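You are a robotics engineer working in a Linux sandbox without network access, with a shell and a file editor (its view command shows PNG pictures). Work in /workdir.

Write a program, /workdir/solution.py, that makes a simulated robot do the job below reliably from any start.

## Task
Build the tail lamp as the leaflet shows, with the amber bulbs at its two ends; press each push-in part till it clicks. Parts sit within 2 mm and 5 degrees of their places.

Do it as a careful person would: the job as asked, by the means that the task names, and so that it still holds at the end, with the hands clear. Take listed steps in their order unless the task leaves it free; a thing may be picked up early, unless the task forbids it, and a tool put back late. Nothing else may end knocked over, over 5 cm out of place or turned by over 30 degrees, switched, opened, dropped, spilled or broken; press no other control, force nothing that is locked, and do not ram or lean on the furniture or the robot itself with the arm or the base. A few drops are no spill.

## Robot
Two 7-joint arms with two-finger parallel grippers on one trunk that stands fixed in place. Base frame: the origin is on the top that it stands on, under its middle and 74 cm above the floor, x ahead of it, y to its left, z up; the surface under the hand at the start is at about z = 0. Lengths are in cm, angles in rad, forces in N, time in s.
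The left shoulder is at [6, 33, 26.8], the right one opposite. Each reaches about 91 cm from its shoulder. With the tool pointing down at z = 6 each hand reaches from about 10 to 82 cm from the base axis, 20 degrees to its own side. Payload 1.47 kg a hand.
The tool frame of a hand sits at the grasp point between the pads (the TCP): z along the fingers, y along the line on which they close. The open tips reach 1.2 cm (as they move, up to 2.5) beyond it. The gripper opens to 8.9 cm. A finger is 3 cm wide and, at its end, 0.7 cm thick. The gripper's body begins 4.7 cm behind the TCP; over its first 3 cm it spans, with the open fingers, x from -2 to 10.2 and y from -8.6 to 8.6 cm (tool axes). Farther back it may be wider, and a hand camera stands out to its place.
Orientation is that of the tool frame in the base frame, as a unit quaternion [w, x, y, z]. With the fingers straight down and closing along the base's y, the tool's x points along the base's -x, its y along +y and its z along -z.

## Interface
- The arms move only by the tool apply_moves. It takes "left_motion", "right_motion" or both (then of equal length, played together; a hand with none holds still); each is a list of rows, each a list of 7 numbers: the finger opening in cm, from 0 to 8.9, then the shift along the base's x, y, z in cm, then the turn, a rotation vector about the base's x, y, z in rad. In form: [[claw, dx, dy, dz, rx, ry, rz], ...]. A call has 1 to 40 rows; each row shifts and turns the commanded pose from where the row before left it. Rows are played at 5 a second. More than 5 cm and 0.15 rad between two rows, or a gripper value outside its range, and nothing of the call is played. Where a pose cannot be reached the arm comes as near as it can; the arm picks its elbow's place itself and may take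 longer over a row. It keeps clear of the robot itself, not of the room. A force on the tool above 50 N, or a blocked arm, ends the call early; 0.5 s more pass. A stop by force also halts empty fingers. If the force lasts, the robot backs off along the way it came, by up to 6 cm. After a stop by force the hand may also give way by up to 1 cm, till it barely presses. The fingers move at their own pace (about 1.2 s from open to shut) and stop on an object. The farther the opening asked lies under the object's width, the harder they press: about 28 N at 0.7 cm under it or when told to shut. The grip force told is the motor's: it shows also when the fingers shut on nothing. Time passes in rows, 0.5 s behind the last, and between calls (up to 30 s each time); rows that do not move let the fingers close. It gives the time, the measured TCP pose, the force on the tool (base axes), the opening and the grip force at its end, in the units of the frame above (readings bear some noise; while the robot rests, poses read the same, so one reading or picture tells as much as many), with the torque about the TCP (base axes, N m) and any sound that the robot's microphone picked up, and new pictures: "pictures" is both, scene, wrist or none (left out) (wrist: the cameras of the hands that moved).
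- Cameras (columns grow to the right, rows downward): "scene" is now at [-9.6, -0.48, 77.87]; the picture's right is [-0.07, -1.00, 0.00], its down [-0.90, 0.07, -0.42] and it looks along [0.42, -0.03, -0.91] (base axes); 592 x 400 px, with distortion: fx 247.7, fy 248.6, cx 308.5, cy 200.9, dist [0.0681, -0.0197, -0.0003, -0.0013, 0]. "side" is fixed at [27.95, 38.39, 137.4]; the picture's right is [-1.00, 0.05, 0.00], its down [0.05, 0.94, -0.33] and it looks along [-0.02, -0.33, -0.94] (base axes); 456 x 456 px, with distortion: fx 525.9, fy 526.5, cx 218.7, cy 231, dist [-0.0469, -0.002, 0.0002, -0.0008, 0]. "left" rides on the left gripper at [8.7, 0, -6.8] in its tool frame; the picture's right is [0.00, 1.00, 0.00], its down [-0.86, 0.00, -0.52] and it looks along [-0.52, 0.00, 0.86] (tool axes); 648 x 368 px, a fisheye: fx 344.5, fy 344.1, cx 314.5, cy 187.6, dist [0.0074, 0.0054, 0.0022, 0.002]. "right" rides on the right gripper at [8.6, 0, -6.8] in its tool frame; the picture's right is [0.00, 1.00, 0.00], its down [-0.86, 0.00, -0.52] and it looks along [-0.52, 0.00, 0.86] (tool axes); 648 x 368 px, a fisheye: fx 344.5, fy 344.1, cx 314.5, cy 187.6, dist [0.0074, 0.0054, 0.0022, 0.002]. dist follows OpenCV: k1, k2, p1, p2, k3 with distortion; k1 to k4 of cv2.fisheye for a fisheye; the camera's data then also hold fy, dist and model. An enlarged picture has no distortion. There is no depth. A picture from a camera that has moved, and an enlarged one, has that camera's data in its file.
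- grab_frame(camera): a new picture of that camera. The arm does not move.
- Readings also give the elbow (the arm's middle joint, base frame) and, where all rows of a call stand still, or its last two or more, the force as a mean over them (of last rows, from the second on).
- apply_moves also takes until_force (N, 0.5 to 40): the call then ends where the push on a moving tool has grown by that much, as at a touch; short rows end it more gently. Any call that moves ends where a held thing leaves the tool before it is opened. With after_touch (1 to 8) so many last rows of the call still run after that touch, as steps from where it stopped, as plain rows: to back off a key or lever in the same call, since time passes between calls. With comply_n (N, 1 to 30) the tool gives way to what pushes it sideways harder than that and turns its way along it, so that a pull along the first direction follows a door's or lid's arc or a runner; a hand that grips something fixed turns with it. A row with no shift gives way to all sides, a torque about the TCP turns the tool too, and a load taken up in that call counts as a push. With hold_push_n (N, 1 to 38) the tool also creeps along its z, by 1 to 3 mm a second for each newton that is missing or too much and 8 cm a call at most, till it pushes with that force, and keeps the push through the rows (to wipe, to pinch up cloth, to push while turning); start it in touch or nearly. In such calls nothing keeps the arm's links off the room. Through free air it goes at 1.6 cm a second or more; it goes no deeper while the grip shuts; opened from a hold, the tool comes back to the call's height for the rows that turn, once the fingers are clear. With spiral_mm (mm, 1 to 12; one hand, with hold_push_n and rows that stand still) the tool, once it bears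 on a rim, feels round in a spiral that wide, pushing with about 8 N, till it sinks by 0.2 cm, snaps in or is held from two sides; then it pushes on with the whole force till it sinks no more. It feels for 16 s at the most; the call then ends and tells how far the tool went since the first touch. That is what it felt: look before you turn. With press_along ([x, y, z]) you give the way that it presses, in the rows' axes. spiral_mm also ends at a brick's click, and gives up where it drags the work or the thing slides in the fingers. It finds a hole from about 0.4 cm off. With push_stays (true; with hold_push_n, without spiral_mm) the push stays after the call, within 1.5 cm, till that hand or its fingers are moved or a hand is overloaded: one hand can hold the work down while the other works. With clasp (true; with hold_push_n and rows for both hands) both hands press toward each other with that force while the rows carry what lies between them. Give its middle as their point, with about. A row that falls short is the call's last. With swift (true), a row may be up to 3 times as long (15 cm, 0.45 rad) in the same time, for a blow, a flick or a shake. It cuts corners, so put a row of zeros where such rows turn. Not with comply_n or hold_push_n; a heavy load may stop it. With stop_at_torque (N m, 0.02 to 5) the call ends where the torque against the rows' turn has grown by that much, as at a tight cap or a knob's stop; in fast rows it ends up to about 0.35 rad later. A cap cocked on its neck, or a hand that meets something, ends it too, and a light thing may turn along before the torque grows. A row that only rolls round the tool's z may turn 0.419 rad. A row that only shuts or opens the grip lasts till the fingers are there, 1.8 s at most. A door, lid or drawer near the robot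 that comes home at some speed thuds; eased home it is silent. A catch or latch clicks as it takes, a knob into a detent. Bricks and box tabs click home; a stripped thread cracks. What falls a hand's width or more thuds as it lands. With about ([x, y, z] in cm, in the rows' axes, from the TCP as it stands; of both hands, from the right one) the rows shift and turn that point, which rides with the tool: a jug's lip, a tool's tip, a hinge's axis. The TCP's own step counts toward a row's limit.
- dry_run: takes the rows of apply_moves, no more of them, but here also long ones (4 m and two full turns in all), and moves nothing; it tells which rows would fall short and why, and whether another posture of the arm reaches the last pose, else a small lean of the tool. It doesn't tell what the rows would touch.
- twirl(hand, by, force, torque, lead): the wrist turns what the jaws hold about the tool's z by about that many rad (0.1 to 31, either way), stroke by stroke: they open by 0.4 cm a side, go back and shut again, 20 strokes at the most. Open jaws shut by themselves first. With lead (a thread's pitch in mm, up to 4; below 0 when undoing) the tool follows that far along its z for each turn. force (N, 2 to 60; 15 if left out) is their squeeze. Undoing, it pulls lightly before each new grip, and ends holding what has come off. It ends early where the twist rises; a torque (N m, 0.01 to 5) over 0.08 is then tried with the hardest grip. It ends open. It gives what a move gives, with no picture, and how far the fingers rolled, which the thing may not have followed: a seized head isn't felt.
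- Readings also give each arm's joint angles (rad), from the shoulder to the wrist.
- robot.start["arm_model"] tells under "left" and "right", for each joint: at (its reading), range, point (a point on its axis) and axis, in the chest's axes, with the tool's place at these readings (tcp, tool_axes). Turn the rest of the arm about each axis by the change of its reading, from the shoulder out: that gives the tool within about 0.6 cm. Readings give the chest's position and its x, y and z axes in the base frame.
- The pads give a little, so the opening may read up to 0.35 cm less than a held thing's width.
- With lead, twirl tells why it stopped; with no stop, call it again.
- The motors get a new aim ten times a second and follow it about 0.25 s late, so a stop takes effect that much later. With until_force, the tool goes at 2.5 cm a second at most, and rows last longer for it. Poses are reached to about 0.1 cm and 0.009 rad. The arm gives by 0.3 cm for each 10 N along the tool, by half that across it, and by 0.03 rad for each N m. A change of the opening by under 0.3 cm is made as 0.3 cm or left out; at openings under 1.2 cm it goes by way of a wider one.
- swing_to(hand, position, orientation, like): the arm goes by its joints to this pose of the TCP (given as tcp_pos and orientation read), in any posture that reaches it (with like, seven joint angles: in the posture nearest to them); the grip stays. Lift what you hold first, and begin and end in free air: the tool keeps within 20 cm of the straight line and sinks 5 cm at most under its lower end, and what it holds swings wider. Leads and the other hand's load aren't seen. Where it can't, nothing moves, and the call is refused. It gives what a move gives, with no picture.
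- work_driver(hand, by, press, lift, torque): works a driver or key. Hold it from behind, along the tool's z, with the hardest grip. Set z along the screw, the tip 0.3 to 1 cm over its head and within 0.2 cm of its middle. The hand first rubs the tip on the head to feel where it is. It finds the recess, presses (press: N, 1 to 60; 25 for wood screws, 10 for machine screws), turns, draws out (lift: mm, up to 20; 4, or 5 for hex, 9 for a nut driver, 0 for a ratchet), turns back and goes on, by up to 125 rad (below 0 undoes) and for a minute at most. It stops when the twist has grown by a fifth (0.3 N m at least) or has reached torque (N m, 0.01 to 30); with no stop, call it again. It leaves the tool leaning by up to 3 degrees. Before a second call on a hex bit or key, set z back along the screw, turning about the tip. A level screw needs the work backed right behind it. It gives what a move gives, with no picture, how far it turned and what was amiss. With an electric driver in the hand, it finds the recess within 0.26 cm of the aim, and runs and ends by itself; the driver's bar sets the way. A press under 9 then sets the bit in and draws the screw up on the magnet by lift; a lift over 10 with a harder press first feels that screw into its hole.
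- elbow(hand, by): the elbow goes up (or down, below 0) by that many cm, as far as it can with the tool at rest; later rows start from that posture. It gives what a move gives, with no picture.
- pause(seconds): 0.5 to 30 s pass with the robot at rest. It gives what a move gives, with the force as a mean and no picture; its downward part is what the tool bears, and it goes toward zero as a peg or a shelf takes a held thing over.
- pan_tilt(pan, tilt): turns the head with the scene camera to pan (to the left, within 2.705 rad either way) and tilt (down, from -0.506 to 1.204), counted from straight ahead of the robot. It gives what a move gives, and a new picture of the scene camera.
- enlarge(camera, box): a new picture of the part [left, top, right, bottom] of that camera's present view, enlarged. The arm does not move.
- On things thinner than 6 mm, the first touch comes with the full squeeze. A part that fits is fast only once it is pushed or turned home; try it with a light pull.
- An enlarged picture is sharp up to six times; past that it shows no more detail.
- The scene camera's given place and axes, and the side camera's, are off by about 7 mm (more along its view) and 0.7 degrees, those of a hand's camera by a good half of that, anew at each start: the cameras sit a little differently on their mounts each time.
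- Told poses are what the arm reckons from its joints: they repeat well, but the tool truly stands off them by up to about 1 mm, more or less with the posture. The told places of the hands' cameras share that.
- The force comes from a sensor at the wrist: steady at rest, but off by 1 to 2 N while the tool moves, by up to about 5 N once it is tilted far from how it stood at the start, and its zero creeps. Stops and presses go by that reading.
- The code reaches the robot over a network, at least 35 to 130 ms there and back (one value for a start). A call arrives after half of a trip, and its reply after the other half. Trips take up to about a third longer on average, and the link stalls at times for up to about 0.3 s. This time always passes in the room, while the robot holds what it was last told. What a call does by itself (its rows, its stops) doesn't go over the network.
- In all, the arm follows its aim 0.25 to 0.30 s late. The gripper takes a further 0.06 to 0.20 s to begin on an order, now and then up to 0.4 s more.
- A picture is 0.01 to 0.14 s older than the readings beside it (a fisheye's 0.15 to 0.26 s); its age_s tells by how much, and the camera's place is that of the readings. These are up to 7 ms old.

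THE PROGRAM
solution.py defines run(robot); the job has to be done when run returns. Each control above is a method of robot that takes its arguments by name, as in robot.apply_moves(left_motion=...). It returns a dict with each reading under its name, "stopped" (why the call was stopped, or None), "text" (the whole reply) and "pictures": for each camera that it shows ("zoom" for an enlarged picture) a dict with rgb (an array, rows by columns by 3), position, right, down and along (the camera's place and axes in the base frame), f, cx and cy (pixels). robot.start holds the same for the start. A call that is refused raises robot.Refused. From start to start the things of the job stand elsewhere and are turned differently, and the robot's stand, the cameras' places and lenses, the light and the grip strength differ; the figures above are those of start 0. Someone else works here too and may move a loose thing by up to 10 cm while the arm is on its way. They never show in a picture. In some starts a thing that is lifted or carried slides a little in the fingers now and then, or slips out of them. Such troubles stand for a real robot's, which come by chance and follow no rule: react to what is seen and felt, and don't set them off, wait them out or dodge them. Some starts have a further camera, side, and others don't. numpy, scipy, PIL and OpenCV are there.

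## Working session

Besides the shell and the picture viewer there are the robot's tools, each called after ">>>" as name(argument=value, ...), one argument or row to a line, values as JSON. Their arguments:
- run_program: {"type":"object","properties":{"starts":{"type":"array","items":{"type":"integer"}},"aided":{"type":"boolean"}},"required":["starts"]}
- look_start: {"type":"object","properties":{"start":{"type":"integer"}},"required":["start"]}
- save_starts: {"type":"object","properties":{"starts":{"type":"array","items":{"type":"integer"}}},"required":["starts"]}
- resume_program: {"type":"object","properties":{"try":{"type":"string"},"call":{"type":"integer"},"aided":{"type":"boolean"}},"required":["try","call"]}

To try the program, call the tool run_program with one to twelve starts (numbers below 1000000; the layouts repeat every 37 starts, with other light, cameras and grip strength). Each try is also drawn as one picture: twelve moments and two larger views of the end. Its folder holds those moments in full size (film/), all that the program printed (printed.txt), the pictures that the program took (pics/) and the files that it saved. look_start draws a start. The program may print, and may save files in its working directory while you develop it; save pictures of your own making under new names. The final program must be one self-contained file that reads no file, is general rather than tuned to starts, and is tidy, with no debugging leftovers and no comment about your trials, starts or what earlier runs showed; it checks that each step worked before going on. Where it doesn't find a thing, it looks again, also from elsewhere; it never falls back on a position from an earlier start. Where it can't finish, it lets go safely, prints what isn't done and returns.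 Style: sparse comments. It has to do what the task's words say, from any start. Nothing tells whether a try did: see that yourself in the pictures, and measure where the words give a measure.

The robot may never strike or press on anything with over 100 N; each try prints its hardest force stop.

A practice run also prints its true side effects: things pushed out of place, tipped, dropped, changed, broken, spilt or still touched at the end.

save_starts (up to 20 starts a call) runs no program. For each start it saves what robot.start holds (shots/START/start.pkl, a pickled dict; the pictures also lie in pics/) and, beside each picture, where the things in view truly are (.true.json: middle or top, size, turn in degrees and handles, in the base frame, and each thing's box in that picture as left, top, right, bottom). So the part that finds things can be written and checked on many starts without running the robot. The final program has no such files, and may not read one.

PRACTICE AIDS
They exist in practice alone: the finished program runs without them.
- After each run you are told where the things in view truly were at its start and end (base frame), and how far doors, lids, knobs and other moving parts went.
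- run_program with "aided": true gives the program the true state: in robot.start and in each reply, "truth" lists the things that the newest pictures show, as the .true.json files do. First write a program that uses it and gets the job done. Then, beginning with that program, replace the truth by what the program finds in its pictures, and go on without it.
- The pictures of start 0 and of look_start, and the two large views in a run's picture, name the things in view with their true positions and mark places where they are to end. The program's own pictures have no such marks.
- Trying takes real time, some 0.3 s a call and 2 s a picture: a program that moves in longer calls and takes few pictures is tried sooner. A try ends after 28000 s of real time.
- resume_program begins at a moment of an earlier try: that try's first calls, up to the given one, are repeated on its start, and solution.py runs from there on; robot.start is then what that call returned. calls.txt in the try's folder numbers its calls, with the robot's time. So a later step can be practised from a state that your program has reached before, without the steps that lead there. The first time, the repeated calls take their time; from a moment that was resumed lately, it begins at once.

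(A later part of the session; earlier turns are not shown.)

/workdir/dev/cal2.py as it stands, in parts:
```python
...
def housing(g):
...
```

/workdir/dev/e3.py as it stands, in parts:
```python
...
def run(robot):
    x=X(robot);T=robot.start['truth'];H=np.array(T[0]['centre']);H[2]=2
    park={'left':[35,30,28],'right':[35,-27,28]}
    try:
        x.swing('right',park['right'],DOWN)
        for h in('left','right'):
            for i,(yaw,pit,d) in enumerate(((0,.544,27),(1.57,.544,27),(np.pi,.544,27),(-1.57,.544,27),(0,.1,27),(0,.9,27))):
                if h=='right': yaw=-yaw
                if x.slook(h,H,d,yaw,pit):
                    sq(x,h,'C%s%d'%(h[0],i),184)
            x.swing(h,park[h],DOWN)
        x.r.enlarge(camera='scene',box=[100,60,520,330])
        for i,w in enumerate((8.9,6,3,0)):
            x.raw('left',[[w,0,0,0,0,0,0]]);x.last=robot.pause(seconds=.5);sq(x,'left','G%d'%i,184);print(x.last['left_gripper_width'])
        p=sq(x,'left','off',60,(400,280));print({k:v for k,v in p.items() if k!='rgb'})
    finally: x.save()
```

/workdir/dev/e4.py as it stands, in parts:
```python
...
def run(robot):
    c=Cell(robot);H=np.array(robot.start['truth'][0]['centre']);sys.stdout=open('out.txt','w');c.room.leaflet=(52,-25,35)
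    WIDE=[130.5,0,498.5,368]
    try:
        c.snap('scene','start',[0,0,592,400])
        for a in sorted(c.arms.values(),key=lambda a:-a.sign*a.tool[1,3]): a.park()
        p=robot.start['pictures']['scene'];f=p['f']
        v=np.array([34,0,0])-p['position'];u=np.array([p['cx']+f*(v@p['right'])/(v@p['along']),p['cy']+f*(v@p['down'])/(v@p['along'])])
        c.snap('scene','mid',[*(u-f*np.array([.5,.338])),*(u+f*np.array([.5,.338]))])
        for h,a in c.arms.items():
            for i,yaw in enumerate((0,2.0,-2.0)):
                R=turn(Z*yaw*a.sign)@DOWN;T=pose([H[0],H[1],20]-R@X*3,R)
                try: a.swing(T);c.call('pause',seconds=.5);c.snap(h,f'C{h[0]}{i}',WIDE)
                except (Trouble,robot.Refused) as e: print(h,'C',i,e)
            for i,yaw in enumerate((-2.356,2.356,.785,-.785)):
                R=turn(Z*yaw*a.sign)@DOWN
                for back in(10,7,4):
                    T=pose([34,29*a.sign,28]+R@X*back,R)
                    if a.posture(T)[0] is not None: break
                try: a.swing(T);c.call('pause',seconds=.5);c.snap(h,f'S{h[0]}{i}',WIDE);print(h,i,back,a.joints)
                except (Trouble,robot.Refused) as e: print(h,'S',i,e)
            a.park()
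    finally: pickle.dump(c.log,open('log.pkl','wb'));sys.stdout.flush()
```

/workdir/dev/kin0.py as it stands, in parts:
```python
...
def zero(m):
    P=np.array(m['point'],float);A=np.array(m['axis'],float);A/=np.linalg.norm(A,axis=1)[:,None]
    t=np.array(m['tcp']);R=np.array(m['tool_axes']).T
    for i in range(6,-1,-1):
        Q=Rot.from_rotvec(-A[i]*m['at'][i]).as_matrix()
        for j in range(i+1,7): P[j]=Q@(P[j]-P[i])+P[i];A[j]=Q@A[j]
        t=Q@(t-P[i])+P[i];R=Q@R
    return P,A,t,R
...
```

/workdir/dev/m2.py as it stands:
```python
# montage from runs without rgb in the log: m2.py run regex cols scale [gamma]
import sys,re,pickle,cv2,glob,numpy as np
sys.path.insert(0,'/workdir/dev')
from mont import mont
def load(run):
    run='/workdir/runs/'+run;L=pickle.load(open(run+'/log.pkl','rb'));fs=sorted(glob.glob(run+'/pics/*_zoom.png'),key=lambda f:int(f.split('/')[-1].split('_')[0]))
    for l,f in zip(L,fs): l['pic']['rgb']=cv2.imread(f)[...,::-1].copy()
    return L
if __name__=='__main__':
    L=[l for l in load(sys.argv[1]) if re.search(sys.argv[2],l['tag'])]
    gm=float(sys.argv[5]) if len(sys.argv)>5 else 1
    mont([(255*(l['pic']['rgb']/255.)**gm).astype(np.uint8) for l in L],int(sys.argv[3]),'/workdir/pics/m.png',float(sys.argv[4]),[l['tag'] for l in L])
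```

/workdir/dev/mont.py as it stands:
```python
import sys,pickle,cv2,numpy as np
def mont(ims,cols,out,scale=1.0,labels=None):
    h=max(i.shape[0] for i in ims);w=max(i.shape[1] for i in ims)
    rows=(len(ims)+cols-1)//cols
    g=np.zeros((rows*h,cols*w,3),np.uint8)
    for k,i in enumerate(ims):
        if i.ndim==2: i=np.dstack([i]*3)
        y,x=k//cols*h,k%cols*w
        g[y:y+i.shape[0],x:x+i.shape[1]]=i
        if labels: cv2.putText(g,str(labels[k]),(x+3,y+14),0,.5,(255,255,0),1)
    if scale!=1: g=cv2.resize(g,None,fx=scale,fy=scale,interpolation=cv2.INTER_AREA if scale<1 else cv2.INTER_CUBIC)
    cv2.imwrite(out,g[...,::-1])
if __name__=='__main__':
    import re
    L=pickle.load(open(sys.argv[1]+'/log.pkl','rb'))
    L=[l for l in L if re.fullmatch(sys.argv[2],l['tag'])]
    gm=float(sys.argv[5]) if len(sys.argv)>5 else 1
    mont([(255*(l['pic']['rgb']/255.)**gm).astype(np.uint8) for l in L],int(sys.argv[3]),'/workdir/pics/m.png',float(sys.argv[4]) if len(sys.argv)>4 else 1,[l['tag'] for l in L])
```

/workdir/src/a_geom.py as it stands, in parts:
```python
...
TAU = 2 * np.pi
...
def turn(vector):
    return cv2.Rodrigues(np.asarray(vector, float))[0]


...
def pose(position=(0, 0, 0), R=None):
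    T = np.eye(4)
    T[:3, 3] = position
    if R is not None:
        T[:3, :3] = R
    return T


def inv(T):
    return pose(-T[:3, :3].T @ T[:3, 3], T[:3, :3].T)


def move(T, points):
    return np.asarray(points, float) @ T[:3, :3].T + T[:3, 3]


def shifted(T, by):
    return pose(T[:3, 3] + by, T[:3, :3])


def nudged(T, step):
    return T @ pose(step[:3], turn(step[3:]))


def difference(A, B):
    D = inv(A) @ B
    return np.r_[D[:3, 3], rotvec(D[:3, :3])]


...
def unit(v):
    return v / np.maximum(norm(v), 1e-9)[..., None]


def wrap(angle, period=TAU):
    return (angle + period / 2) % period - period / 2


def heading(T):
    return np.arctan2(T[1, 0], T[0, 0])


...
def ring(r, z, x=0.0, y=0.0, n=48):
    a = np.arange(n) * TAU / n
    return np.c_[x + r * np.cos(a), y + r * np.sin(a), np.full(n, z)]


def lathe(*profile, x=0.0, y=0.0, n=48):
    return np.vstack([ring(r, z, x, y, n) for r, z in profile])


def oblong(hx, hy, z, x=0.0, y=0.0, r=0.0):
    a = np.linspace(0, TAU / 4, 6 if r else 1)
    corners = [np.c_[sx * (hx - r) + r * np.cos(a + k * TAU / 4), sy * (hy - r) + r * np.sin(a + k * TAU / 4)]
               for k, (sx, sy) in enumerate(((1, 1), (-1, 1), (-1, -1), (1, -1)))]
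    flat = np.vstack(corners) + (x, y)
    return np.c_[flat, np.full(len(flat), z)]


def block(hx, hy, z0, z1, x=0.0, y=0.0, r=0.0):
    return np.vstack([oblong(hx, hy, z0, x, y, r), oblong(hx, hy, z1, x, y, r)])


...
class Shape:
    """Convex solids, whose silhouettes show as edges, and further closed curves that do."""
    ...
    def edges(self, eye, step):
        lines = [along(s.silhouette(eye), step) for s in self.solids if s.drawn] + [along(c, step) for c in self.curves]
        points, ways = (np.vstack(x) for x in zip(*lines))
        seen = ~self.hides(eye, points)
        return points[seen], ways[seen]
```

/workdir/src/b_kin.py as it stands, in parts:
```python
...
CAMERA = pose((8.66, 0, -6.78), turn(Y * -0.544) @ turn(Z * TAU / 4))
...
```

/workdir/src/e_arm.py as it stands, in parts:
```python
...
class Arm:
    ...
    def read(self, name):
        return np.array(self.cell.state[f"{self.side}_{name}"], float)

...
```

```bash
cd /workdir
cat > src/c_view.py <<'E'


# ---------------------------------------------------------------- pictures

class View:
    """An enlarged picture. Colours are kept as logarithms, so that a shadow only shifts them."""

    def __init__(self, picture, mount=np.eye(4), white=np.zeros(3)):
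        U, _, W = np.linalg.svd(np.c_[picture["right"], picture["down"], picture["along"]])
        self.told = pose(picture["position"], U @ W)
        self.pose = self.told @ mount
        self.f, self.centre = picture["f"], np.array([picture["cx"], picture["cy"]])
        self.size = np.array(picture["rgb"].shape[1::-1])
        self.tone = (np.log(cv2.GaussianBlur(picture["rgb"].astype(np.float32), (0, 0), 0.8) + 10) - white).astype(np.float32)
        self.free = np.ones(self.tone.shape[:2], np.uint8)
        self.maps = {}

    @property
    def eye(self):
        return self.pose[:3, 3]

    def project(self, points, camera=None):
        seen = move(inv(self.pose if camera is None else camera), points)
        return self.f * seen[..., :2] / np.maximum(seen[..., 2:], 0.5) + self.centre

    def scale(self, point):
        """Pixels to the centimetre at that point."""
        return self.f / max((point - self.eye) @ self.pose[:3, 2], 0.5)

    def ground(self, pixels, z=0.0):
        rays = np.c_[(np.atleast_2d(pixels) - self.centre) / self.f, np.ones(len(np.atleast_2d(pixels)))] @ self.pose[:3, :3].T
        return self.eye + rays * (z - self.eye[2]) / np.minimum(rays[:, 2:], -0.05)

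    def sees(self, pixels):
        return sample(self.free, pixels, cv2.BORDER_CONSTANT) > 0

    def cover(self, shape, T, margin):
        """Leaves out the part of the picture that this shape takes up."""
        taken = paint(np.zeros_like(self.free), [self.project(move(T, s.corners)) for s in shape.solids])
        reach = 1 + int(margin * self.scale(move(T, shape.middle)))
        self.free &= 1 - cv2.dilate(taken, np.ones((2 * reach + 1,) * 2, np.uint8))


def sample(image, pixels, border=cv2.BORDER_REPLICATE):
    flat = np.asarray(pixels, np.float32).reshape(-1, 2)
    padded = np.resize(flat, (len(flat) // 512 + 1, 512, 2)) if len(flat) else np.zeros((1, 512, 2), np.float32)
    values = cv2.remap(image, padded, None, cv2.INTER_LINEAR, borderMode=border)
    return values.reshape(-1, *image.shape[2:])[:len(flat)].reshape(np.shape(pixels)[:-1] + image.shape[2:])


def paint(image, clouds, value=1):
    for cloud in clouds:
        cv2.fillConvexPoly(image, cv2.convexHull(np.round(np.clip(cloud, -4000, 4000) * 16).astype(np.int32)), value, cv2.LINE_8, 4)
    return image


def blur(image, sigma):
    return cv2.GaussianBlur(image, (0, 0), sigma)


def ramp(value, zero, one):
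    return np.clip((value - zero) / (one - zero), 0, 1)


class Match:
    """The picture's edges nearest to those that a shape at T would show."""

    def __init__(self, view, shape, T, reach):
        self.view = view
        scale = view.scale(move(T, shape.middle))
        points, ways = shape.edges(move(inv(T), view.eye), max(shape.radius / 60, 4 / scale))
        pixels = view.project(move(T, points))
        ways = unit(view.project(move(T, points + 0.01 * ways)) - pixels)
        seen = view.sees(pixels)
        self.points, pixels, ways = points[seen], pixels[seen], ways[seen]
        self.normals = np.c_[-ways[:, 1], ways[:, 0]]
        self.reach = max(reach * scale, 1.5)
        across = np.arange(-np.ceil(self.reach) - 1.5, np.ceil(self.reach) + 1.6, 0.5)
        lines = pixels[:, None] + across[:, None] * self.normals[:, None]
        profile = sum(sample(view.tone, lines + k * ways[:, None]) for k in (-1.5, 0, 1.5)) / 3
        step = profile[:, 4:] - profile[:, :-4]
        steep = np.sqrt(step.mean(2) ** 2 + 4 * step.var(2))
        across = across[3:-3]
        peaks = (steep[:, 1:-1] >= steep[:, 2:]) & (steep[:, 1:-1] > steep[:, :-2])
        liking = peaks * np.sqrt(np.minimum(steep[:, 1:-1], 0.3)) * np.exp(-0.5 * (across / (0.6 * self.reach)) ** 2)
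        row, k = np.arange(len(pixels)), liking.argmax(1)
        a, b, c = steep[row, k], steep[row, k + 1], steep[row, k + 2]
        self.offsets = across[k] + np.clip(0.25 * (a - c) / np.minimum(a - 2 * b + c, -1e-6), -0.5, 0.5)
        self.targets = pixels + self.offsets[:, None] * self.normals
        self.weights = ramp(b, 0.012, 0.07) * (liking.max(1) > 0)

    def errors(self, T, camera=None):
        return ((self.view.project(move(T, self.points), camera) - self.targets) * self.normals).sum(1)


def solve(errors, matches, spread, start=None):
    """Robust least squares for a step whose parts are expected within spread of zero."""
    x = np.zeros(len(spread)) if start is None else start
    weights = np.concatenate([m.weights for m in matches])
    reach = np.concatenate([np.full(len(m.weights), m.reach) for m in matches])
    base = errors(x)
    J = np.stack([(errors(x + 1e-4 * e) - base) / 1e-4 for e in np.eye(len(x))], 1)
    step, prior = np.zeros(len(x)), 1 / np.square(spread)
    for k in range(7):
        width = np.maximum(reach / (1.2 + 0.6 * k), 0.6)
        w = 0.3 * weights / (1 + ((base + J @ step) / width) ** 2) ** 2
        step = -np.linalg.solve(J.T @ (J * w[:, None]) + np.diag(prior), J.T @ (w * base) + prior * x)
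    return x + step


def fit(views, shape, T, spread, reaches=(0.3, 0.2, 0.1, 0.06), about=None):
    """Moves a shape onto the pictures' edges. The spread is in the axes of the pose about (the shape's middle)."""
    about = T @ pose(shape.middle) if about is None else about
    held = inv(about) @ T
    x = np.zeros(6)
    for reach in reaches:
        matches = [Match(view, shape, nudged(about, x) @ held, reach) for view in views]
        x = solve(lambda x: np.concatenate([m.errors(nudged(about, x) @ held) for m in matches]), matches, spread, x)
    return nudged(about, x) @ held


def agreement(views, shape, T, within=0.05):
    """The share of the shape's edges that the pictures show."""
    matches = [Match(view, shape, T, 2 * within) for view in views]
    shown = np.concatenate([m.weights * np.exp(-(2 * m.offsets / m.reach) ** 2) for m in matches])
    return shown.sum() / max(len(shown), 20)
E
cat > src/d_lamp.py <<'E'


# ---------------------------------------------------------------- the housing (origin: on the table, under its middle)

SOCKETS = (-9.36, -2.77, 2.77, 9.36)
FLOOR, RIM, LEDGE_Y, RELAY_Y, TAB_X, TAB_TOP, PIN_X = 2.8, 3.38, -5.34, 5.54, 14.4, 2.39, 5.84


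def housing_shape():
    solids = [lathe((1.11, FLOOR), (1.11, 3.7), (1.03, 3.8), x=x, n=24) for x in SOCKETS]
    solids += [lathe((0.76, FLOOR), (0.76, 3.5), (0.68, 3.6), y=LEDGE_Y, n=24), block(1.71, 1.71, 2.1, 3.29, y=RELAY_Y),
               np.vstack([block(16.05, 7.82, 0.25, 0.85), block(15.8, 7.57, 0, 1.1)]),
               block(16, 1.5, 1.1, TAB_TOP), block(8.24, 2.12, 1.1, FLOOR, y=-5.12)]
    curves = [oblong(0.74, 0.27, 3.8, x) for x in SOCKETS]
    curves += [oblong(0.48, 0.18, 3.6, y=LEDGE_Y), oblong(1.71, 1.71, 3.29, y=RELAY_Y), oblong(5.79, 2.98, RIM),
               oblong(2.41, 1.6, RIM, y=LEDGE_Y), oblong(2.17, 1.36, RIM, y=LEDGE_Y)]
    for s in (-1, 1):
        curves += [ring(0.43, FLOOR, s * PIN_X, LEDGE_Y, 24), ring(0.71, TAB_TOP, s * TAB_X, 0, 24),
                   oblong(0.13, 0.37, 3.29, s * 0.6, RELAY_Y), oblong(2.98, 2.98, RIM, s * SOCKETS[-1])]
    hidden = [block(12.58, 3.22, 1.1, FLOOR), block(1.71, 2.2, 1.1, 2.1, y=RELAY_Y - 0.5),
              block(2.41, 0.12, FLOOR, RIM, y=LEDGE_Y - 1.48), block(2.41, 0.12, FLOOR, RIM, y=LEDGE_Y + 1.48)]
    for s in (-1, 1):
        hidden += [block(12.58, 0.12, FLOOR, RIM, y=s * 3.1), block(0.12, 3.22, FLOOR, RIM, s * 12.46),
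                   block(0.3, 3.22, FLOOR, RIM, s * 6.08), block(0.12, 1.6, FLOOR, RIM, s * 2.29, LEDGE_Y)]
    return Shape(solids, curves, hidden)


HOUSING = housing_shape()


def fingertip(opening):
    """How far the fingers reach beyond the TCP."""
    return 5.5 * np.sqrt(1 - ((opening / 2 - 0.9) / 5.5) ** 2) - 2.99


def finger_shape(opening):
    tip, solids = fingertip(opening), []
    for s in (-1, 1):
        for inner, outer, half, end, length, r in ((0, 0.7, 1.6, 0, 4, 0.5), (0.7, 1.2, 0.8, 0.7, 3.6, 0)):
            solids.append(block(half, length / 2, s * (opening / 2 + inner), s * (opening / 2 + outer), 0, tip - end - length / 2, r)[:, [0, 2, 1]])
        solids.append(np.vstack([oblong(1.5, 1.3, tip - 4, 0, s * (opening / 2 + 1.7)), oblong(1.5, 2.6, -6, 0, s * (opening / 4 + 3.6))]))
    return Shape(solids)
E
cat > dev/off.py <<'E'
# offline loader
import sys,pickle,glob,json,time,os
for f in('a_geom','b_kin','c_view','d_lamp','d_parts','d_find'):
    if os.path.exists(f'/workdir/src/{f}.py'): exec(compile(open(f'/workdir/src/{f}.py').read(),f,'exec'))
sys.path.insert(0,'/workdir/dev')
from mont import mont
from m2 import load
np.set_printoptions(precision=3,suppress=True,linewidth=170)
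SETS={**{s:f'007_start{s}' for s in(0,1,3)},**{s:f'009_start{s}' for s in(2,4,7,8,9,10,11,13,16,17)}}
def truth(s):
    seen={}
    for f in glob.glob(f'/workdir/shots/{s%37}/pics/*.true.json'):
        for t in json.load(open(f))['things']: seen[(t['name'],tuple(t['centre']))]=t
    return list(seen.values())
def mkview(l,mount=np.eye(4),white=np.zeros(3)):
    v=View(l['pic'],mount,white);v.rgb=l['pic']['rgb'];v.tag=l['tag']
    if l['cam']!='scene': v.cover(finger_shape(l['state'][l['cam']+'_gripper_width']),v.told@inv(CAMERA),.15 if mount[0,3] else .8)
    return v
def dots(v,P,col=(255,0,255),im=None,r=5):
    im=v.rgb.copy() if im is None else im
    for u in v.project(P):
        if abs(u).max()<5000: cv2.circle(im,tuple((u*8).round().astype(int)),r,col,-1,cv2.LINE_AA,3)
    return im
def show(v,shape,T,col=(255,0,255),im=None,px=4):
    return dots(v,move(T,shape.edges(move(inv(T),v.eye),px/v.scale(T[:3,3]))[0]),col,im)
E
python3 - <<'E'
exec(open('/workdir/dev/off.py').read())
ims=[]
for s in SETS:
    L=load(SETS[s]);ims.append(L[1]['pic']['rgb'])
mont(ims[:12],4,'pics/m.png',.7)
E
```

```text
(no output)
```

View /workdir/pics/m.png

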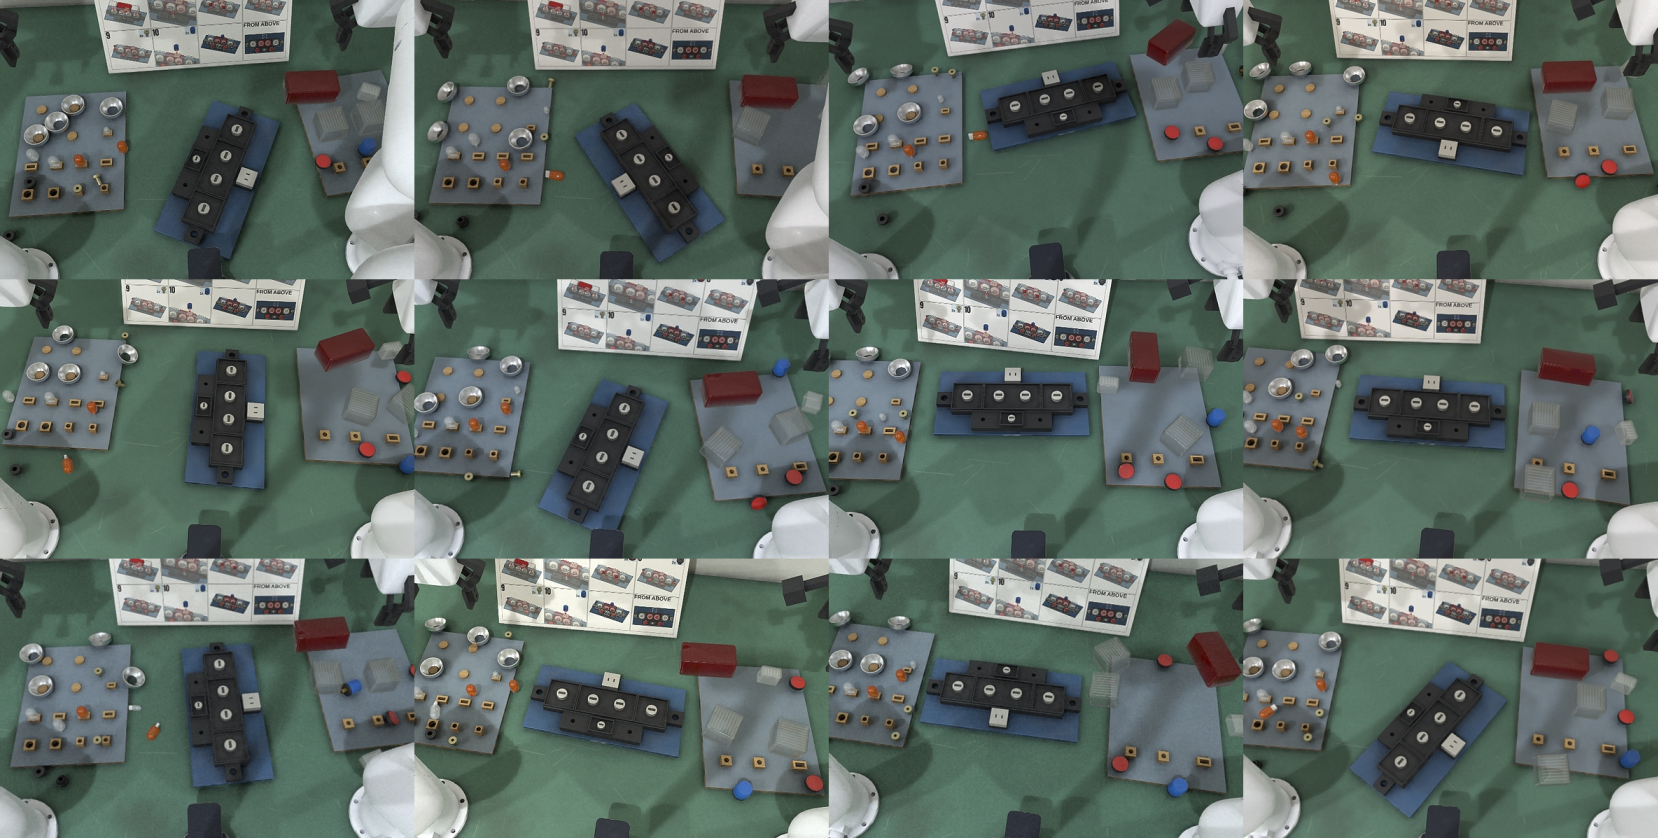

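```bash
cd /workdir; cat >> src/d_lamp.py <<'E'


def plan_of(view, image, middle, half, z, step):
    """The picture laid flat on the plane at that height; rows run along y and columns along x."""
    xs, ys = (middle[k] + np.arange(-half[k], half[k] + 1e-6, step) for k in (0, 1))
    grid = np.stack([*np.meshgrid(xs, ys), np.full((len(ys), len(xs)), z)], -1)
    pixels = view.project(grid)
    return grid, sample(image, pixels), view.sees(pixels)


def spot_housing(view, middle, span, yaws):
    """Finds the housing by its white sockets on black."""
    step, pad = 0.2, 10.0
    grid, light, seen = plan_of(view, view.tone.mean(2), middle, np.add(span, pad), 3.7, step)
    spots = np.minimum(blur(light, 0.5 / step) - blur(light, 1.7 / step), 0.35) * seen
    light = blur(light, 0.3 / step)
    white = np.array([(x, 0, 0) for x in SOCKETS] + [(0, LEDGE_Y, 0), (0, RELAY_Y, 0)])
    black = np.array([(x, y, 0) for x in SOCKETS for y in (-2, 2)] + [(-4, LEDGE_Y, 0), (4, LEDGE_Y, 0)])
    dark = ramp(light, np.percentile(light, 50), np.percentile(light, 12)) * seen
    n, best = int(pad / step), (-np.inf, None)
    for yaw in yaws:
        R = turn(Z * yaw)
        score = sum(np.mean([image[n + j:len(image) - n + j, n + i:image.shape[1] - n + i]
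                             for i, j, _ in np.round(points @ R.T / step).astype(int)], axis=0)
                    for image, points in ((spots / 0.35, white), (dark, black)))
        j, i = np.unravel_index(score.argmax(), score.shape)
        if score[j, i] > best[0]:
            best = (score[j, i], pose((*grid[n + j, n + i, :2], 0), R))
    return best[1] if best[0] > 1.1 else None


def calibrate(views, rough):
    """The hand camera's true place on its mount, and the housing's pose, from views all round the housing."""
    placed = []
    for view in views:
        T = spot_housing(view, rough[:2, 3], (4, 4), heading(rough) + np.arange(-0.12, 0.121, 0.015))
        if T is None:
            return None
        placed.append(fit([view], HOUSING, T, (0.3, 0.3, 0.6, 0.008, 0.008, 0.02), (0.4, 0.3, 0.2, 0.15, 0.1)))
    spread = np.r_[0.5, 0.5, 0.5, 0.008, 0.008, 0.008, 2, 2, 0.01, 1e-4, 1e-4, 0.05, np.full(3 * len(views), 0.03)]

    def scene(x):
        cameras = [shifted(nudged(view.told, x[:6]), x[12 + 3 * k:15 + 3 * k]) for k, view in enumerate(views)]
        return cameras, nudged(rough, x[6:12])

    def errors(x):
        cameras, T = scene(x)
        return np.concatenate([m.errors(T, camera) for m, camera in zip(matches, cameras)])

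    matches, x = [Match(view, HOUSING, T, 0.1) for view, T in zip(views, placed)], np.zeros(len(spread))
    for reach in (200, 40, 8, 2):
        for m in matches:
            m.reach = reach
        x = solve(errors, matches, spread, x)
    for reach in (0.12, 0.08):
        cameras, T = scene(x)
        for view, camera in zip(views, cameras):
            view.pose = camera
        matches = [Match(view, HOUSING, T, reach) for view in views]
        x = solve(errors, matches, spread, x)
    return nudged(np.eye(4), x[:6]), scene(x)[1]
E
cat > dev/t_cal.py <<'E'
exec(open('/workdir/dev/off.py').read())
out={}
for s in SETS:
    L=load(SETS[s]);t=truth(s)[0];t0=time.time()
    R=spot_housing(mkview(L[1]),(32,0),(14,15),np.arange(0,TAU,.035))
    print(s,'scene',R[:2,3]-t['centre'][:2],np.degrees(wrap(heading(R)-np.radians(t['yaw']))).round(1),round(time.time()-t0,1))
    for h in'lr':
        t0=time.time();vs=[mkview(l) for l in L if l['tag'].startswith('C'+h)];M,H=calibrate(vs,R)
        tone=np.concatenate([v.tone.reshape(-1,3) for v in [mkview(l) for l in L if l['tag'].startswith('S'+h)]]);g=tone[(tone[:,1]-tone[:,0]>.15)&(tone[:,1]-tone[:,2]>.05)]
        out[s,h]=(M,H)
        print('  ',h,len(vs),difference(np.eye(4),M),H[:3,3]-[*t['centre'][:2],0],np.degrees(wrap(heading(H)-np.radians(t['yaw']))).round(2),np.array([agreement([v],HOUSING,H) for v in vs]).round(2),round(time.time()-t0,1),np.median(g[:,1]).round(2),np.median(g-g[:,1:2],0)[::2].round(2))
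pickle.dump(out,open('/workdir/dev/mounts.pkl','wb'))
E
python3 dev/t_cal.py
```

```text
0 scene [0.4 1.8] -2.6 0.1
   l 3 [-0.011 -0.04  -0.014 -0.004  0.001  0.002] [ 0.041 -0.24   0.   ] 1.2 [0.36 0.34 0.27] 0.7 4.81 [-0.23 -0.15]
   r 3 [ 0.492 -0.085 -0.685  0.004  0.007  0.004] [ 0.097 -0.126 -0.   ] -0.44 [0.4  0.4  0.49] 0.5 4.73 [-0.22 -0.16]
1 scene [-0.4  0.5] -2.9 0.1
   l 3 [ 0.287 -0.548 -0.432  0.002 -0.006 -0.003] [ 0.063  0.216 -0.   ] -0.92 [0.35 0.27 0.41] 0.5 4.81 [-0.25 -0.14]
   r 3 [-0.217 -0.383 -0.501  0.    -0.003  0.   ] [-0.1    0.196 -0.   ] -0.44 [0.54 0.77 0.28] 0.4 4.54 [-0.25 -0.14]
3 scene [ 1.5 -0.6] -1.3 0.1
   l 3 [-0.088 -0.046 -0.569  0.007 -0.001 -0.   ] [ 0.142 -0.139 -0.   ] 0.08 [0.73 0.55 0.5 ] 0.5 4.76 [-0.26 -0.11]
   r 3 [ 0.077 -0.32   0.03   0.004  0.002  0.002] [0.158 0.006 0.   ] 0.06 [0.69 0.69 0.51] 0.5 4.77 [-0.23 -0.14]
2 scene [-0.3 -0.1] -1.8 0.1
   l 3 [-0.179  0.071 -0.439 -0.002  0.004  0.003] [-0.288  0.002 -0.   ] 0.07 [0.32 0.35 0.34] 0.5 4.93 [-0.19 -0.18]
   r 3 [0.055 0.498 0.155 0.007 0.003 0.002] [-0.155  0.015 -0.   ] -0.46 [0.43 0.82 0.32] 0.5 4.84 [-0.22 -0.18]
4 scene [ 1.1 -0.1] -3.5 0.1
   l 3 [ 0.046  0.131 -0.042  0.006  0.005  0.006] [ 0.081  0.012 -0.   ] 1.01 [0.32 0.35 0.29] 0.5 4.91 [-0.22 -0.14]
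   r 3 [-0.109 -0.156  0.023  0.002  0.002  0.003] [0.14  0.099 0.   ] 0.09 [0.62 0.8  0.22] 0.5 4.77 [-0.26 -0.14]
7 scene [-1.1  1.1] -0.6 0.1
   l 3 [-0.597  0.371 -0.708 -0.    -0.005 -0.002] [ 0.242 -0.105 -0.   ] 0.48 [0.84 0.25 0.5 ] 0.5 4.82 [-0.27 -0.12]
   r 3 [-0.156 -0.256 -0.488 -0.004 -0.008 -0.004] [ 0.23  -0.028 -0.   ] 0.49 [0.6  0.29 0.75] 0.5 4.59 [-0.2  -0.16]
8 scene [0.4 0.5] -0.3 0.1
   l 3 [-0.097 -0.077 -1.325  0.005  0.001  0.001] [ 0.014  0.14  -0.   ] -0.34 [0.66 0.63 0.62] 0.6 4.76 [-0.25 -0.11]
   r 3 [ 0.071 -0.119  0.234  0.004  0.004  0.003] [-0.053  0.16   0.   ] 0.07 [0.81 0.81 0.51] 0.6 4.65 [-0.25 -0.11]
9 scene [ 0.5 -0. ] -2.3 0.1
   l 3 [-0.221  0.865  0.201 -0.     0.003  0.003] [-0.065  0.057 -0.   ] 0.2 [0.45 0.53 0.74] 0.6 4.88 [-0.27 -0.11]
   r 3 [-0.02   0.349 -0.347  0.005 -0.004 -0.001] [ 0.046  0.207 -0.   ] 0.2 [0.43 0.63 0.6 ] 0.6 4.71 [-0.22 -0.15]
10 scene [0.5 0.9] -0.5 0.1
   l 3 [0.369 0.459 0.19  0.008 0.    0.   ] [ 0.019 -0.139 -0.   ] 0.51 [0.38 0.68 0.26] 0.5 4.82 [-0.23 -0.14]
   r 3 [ 0.025 -0.099 -0.109 -0.009 -0.001  0.   ] [ 0.026 -0.173 -0.   ] 0.39 [0.36 0.28 0.33] 0.6 4.7 [-0.18 -0.18]
11 scene [-1.9 -1.5] -0.3 0.1
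   l 3 [ 0.252  0.051 -1.249 -0.002 -0.001 -0.002] [-0.057 -0.039 -0.   ] -0.72 [0.81 0.78 0.78] 0.6 4.87 [-0.22 -0.15]
   r 3 [ 0.183 -0.081 -0.437 -0.002 -0.003 -0.002] [ 0.035 -0.088 -0.   ] -0.34 [0.52 0.8  0.78] 0.7 4.79 [-0.23 -0.16]
13 scene [-0.4 -0.6] -1.8 0.1
   l 3 [-0.261  0.552 -0.207  0.002 -0.006 -0.002] [-0.241 -0.106 -0.   ] 0.59 [0.32 0.3  0.32] 0.5 4.88 [-0.24 -0.17]
   r 3 [ 0.296  0.335  0.258 -0.007 -0.004 -0.002] [-0.349 -0.118  0.   ] 0.66 [0.27 0.42 0.28] 0.5 4.85 [-0.25 -0.15]
16 scene [ 0.4 -0.4] -1.6 0.1
   l 3 [ 0.146  0.025 -0.679  0.    -0.006 -0.002] [ 0.024 -0.093 -0.   ] 0.81 [0.35 0.43 0.22] 0.5 4.91 [-0.24 -0.16]
   r 3 [-0.25  -0.395  0.168  0.001  0.002  0.002] [-0.109 -0.076  0.   ] 0.07 [0.59 0.39 0.75] 0.5 4.9 [-0.21 -0.16]
17 scene [-0.6 -0.5] -3.5 0.1
   l 3 [ 0.129 -0.093 -0.741  0.001  0.001  0.003] [ 0.082 -0.065 -0.   ] 0.05 [0.62 0.71 0.26] 0.4 4.95 [-0.27 -0.12]
   r 3 [ 0.133  0.097 -0.     0.009  0.002  0.002] [-0.252  0.18  -0.   ] -1.18 [0.25 0.24 0.23] 0.5 4.89 [-0.27 -0.1 ]
```

```bash
cd /workdir; python3 - <<'E'
import re
s=open('src/d_lamp.py').read()
s=s.replace("spots = np.minimum(blur(light, 0.5 / step) - blur(light, 1.7 / step), 0.35) * seen","spots = np.tanh(blur(light, 0.6 / step) - blur(light, 1.7 / step)) * seen")
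s=s.replace("((spots / 0.35, white), (dark, black))","((spots, white), (0.3 * dark, black))").replace("best[0] > 1.1","best[0] > 0.45")
s=s.replace("""    return Shape(solids, curves, hidden)


HOUSING = housing_shape()""","""    return Shape(solids, curves, hidden), Shape(solids[:6], curves[:6], hidden)


HOUSING, WHITE_PIECES = housing_shape()""")
s=s.replace("""        placed.append(fit([view], HOUSING, T, (0.3, 0.3, 0.6, 0.008, 0.008, 0.02), (0.4, 0.3, 0.2, 0.15, 0.1)))""","""        T = fit([view], WHITE_PIECES, T, (0.3, 0.3, 0.6, 0.008, 0.008, 0.02), (0.4, 0.3, 0.2, 0.15))
        placed.append(fit([view], HOUSING, T, (0.1, 0.1, 0.2, 0.008, 0.008, 0.005), (0.12, 0.1)))""")
open('src/d_lamp.py','w').write(s)
E
python3 dev/t_cal.py | cut -c1-125
```

```text
0 scene [0.2 1.8] -0.6 0.1
   l 3 [ 0.114  0.444 -0.166  0.006 -0.001 -0.001] [ 0.07 -0.07 -0.  ] -0.26 [0.83 0.79 0.81] 0.5 4.81 [-0.23 -0.15]Traceback (most recent call last):
  File "/workdir/dev/t_cal.py", line 8, in <module>
    t0=time.time();vs=[mkview(l) for l in L if l['tag'].startswith('C'+h)];M,H=calibrate(vs,R)
                                                                           ^^^
TypeError: cannot unpack non-iterable NoneType object
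```

```bash
cd /workdir; sed -i 's/best\[0\] > 0.45/best[0] > 0.3/; s/    return best\[1\] if/    global LAST; LAST=best[0]\n    return best[1] if/' src/d_lamp.py; sed -i 's/round(time.time()-t0,1),np.median(g/round(LAST,2),np.median(g/; s/round(time.time()-t0,1))/round(LAST,2))/' dev/t_cal.py; python3 dev/t_cal.py | cut -c1-108; sed -i '/global LAST/d' src/d_lamp.py
```

```text
0 scene [0.2 1.8] -0.6 0.78
   l 3 [ 0.114  0.444 -0.166  0.006 -0.001 -0.001] [ 0.07 -0.07 -0.  ] -0.26 [0.83 0.79 0.81] 0.51 4.81 [-0.
   r 3 [ 0.533  0.082 -0.798  0.008  0.004  0.002] [ 0.141 -0.122 -0.   ] -0.14 [0.81 0.5  0.82] 0.45 4.73 [
1 scene [-0.2  0.7] -0.9 0.77
   l 3 [ 0.171 -0.228 -0.699  0.002 -0.003 -0.002] [-0.107  0.121 -0.   ] -0.85 [0.7  0.4  0.71] 0.55 4.81 [
   r 3 [ 0.055 -0.413 -0.526  0.001 -0.008 -0.005] [-0.283  0.112 -0.   ] -0.33 [0.79 0.47 0.33] 0.56 4.54 [
3 scene [1.3 0.2] 0.7 0.8
   l 3 [-0.266 -0.257 -0.691  0.004  0.004  0.003] [-0.072 -0.119 -0.   ] 0.02 [0.72 0.33 0.29] 0.55 4.76 [-
   r 3 [ 0.083 -0.175 -0.191  0.002 -0.005 -0.004] [-0.088 -0.092 -0.   ] -0.56 [0.24 0.37 0.19] 0.4 4.77 [-
2 scene [-0.1  0.1] 0.2 0.79
   l 3 [-0.134  0.311 -0.917  0.006  0.001  0.001] [-0.058 -0.009 -0.   ] 0.1 [0.75 0.72 0.74] 0.51 4.93 [-0
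   r 3 [0.033 0.419 0.123 0.    0.003 0.001] [-0.202 -0.02  -0.   ] -0.42 [0.42 0.81 0.3 ] 0.49 4.84 [-0.22 
4 scene [ 1.5 -0.1] 0.5 0.78
   l 3 [0.197 0.051 0.008 0.003 0.002 0.   ] [-0.024  0.171  0.   ] -0.05 [0.88 0.42 0.83] 0.47 4.91 [-0.22 
   r 3 [-0.252 -0.031  0.082  0.005  0.005  0.003] [-0.012  0.072  0.   ] 0.18 [0.85 0.81 0.41] 0.43 4.77 [-
7 scene [-0.3  1.3] 1.4 0.78
   l 3 [-0.417  0.23  -0.807 -0.001 -0.006 -0.003] [ 0.076  0.056 -0.   ] 0.57 [0.85 0.8  0.81] 0.55 4.82 [-
   r 3 [-0.067 -0.068 -0.395 -0.001 -0.009 -0.006] [ 0.113  0.098 -0.   ] 0.56 [0.82 0.78 0.76] 0.49 4.59 [-
8 scene [0.6 1.1] -0.3 0.79
   l 3 [-0.105 -0.07  -1.324  0.005  0.001  0.001] [ 0.013  0.14  -0.   ] -0.34 [0.66 0.63 0.62] 0.51 4.76 [
   r 3 [ 0.027 -0.069  0.26   0.004  0.005  0.003] [-0.05   0.101  0.   ] 0.09 [0.84 0.8  0.81] 0.45 4.65 [-
9 scene [0.7 0.8] -0.3 0.78
   l 3 [-0.135  0.723  0.098 -0.002  0.001  0.002] [-0.004  0.138 -0.   ] 0.29 [0.79 0.76 0.77] 0.47 4.88 [-
   r 3 [ 0.064  0.359 -0.35   0.005 -0.005 -0.003] [ 0.048  0.133 -0.   ] 0.28 [0.69 0.65 0.66] 0.45 4.71 [-
10 scene [1.3 1.3] 1.5 0.79
   l 3 [0.334 0.479 0.343 0.006 0.004 0.001] [-0.079  0.079  0.   ] 0.37 [0.81 0.41 0.8 ] 0.5 4.82 [-0.23 -0
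   r 3 [-0.091  0.266 -0.132  0.003  0.005  0.002] [-0.051 -0.017 -0.   ] 0.15 [0.83 0.77 0.78] 0.46 4.7 [-0
11 scene [-1.7 -0.9] -0.3 0.77
   l 3 [ 0.267  0.05  -1.249 -0.002 -0.002 -0.002] [-0.057 -0.039 -0.   ] -0.71 [0.81 0.77 0.79] 0.45 4.87 [
   r 3 [-0.017 -0.139 -0.509  0.001 -0.    -0.   ] [-0.311 -0.186 -0.   ] -0.34 [0.82 0.23 0.31] 0.45 4.79 [
13 scene [-0.4 -0.2] 0.2 0.79
   l 3 [-0.473  0.517 -0.439 -0.003  0.001  0.001] [-0.075  0.035 -0.   ] 0.49 [0.44 0.8  0.8 ] 0.5 4.88 [-0
   r 3 [0.068 0.431 0.206 0.004 0.002 0.001] [-0.506  0.085 -0.   ] 0.4 [0.4  0.33 0.33] 0.47 4.85 [-0.25 -0
16 scene [ 0.4 -0.2] 0.4 0.78
   l 3 [ 0.053  0.169 -0.656  0.001 -0.002 -0.001] [-0.052  0.055 -0.   ] -0.02 [0.83 0.79 0.8 ] 0.54 4.91 [
   r 3 [-0.341 -0.191  0.291  0.005  0.004  0.003] [-0.123  0.032  0.   ] 0.1 [0.79 0.78 0.76] 0.48 4.9 [-0.
17 scene [-0.  -0.5] -1.5 0.78
   l 3 [ 0.247  0.077 -0.668  0.006  0.002  0.002] [-0.051  0.11  -0.   ] 0.1 [0.81 0.36 0.78] 0.55 4.95 [-0
   r 3 [ 0.117 -0.038 -0.051  0.006  0.003  0.003] [-0.087 -0.039 -0.   ] 0.49 [0.73 0.69 0.33] 0.52 4.89 [-
```

```bash
cd /workdir; python3 - <<'E'
exec(open('/workdir/dev/off.py').read())
L=load(SETS[3]);R=spot_housing(mkview(L[1]),(32,0),(14,15),np.arange(0,TAU,.035));ims=[];ims2=[]
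for v in [mkview(l) for l in L if l['tag'].startswith('Cr')]:
    T=spot_housing(v,R[:2,3],(4,4),heading(R)+np.arange(-.12,.121,.015))
    im=show(v,WHITE_PIECES,T,(255,0,0),(v.rgb*(.5+.5*v.free[...,None])).astype(np.uint8))
    T=fit([v],WHITE_PIECES,T,(.3,.3,.6,.008,.008,.02),(.4,.3,.2,.15))
    ims.append(show(v,WHITE_PIECES,T,(0,255,0),im))
mont(ims,3,'pics/m.png',1)
E
```

```text
(no output)
```

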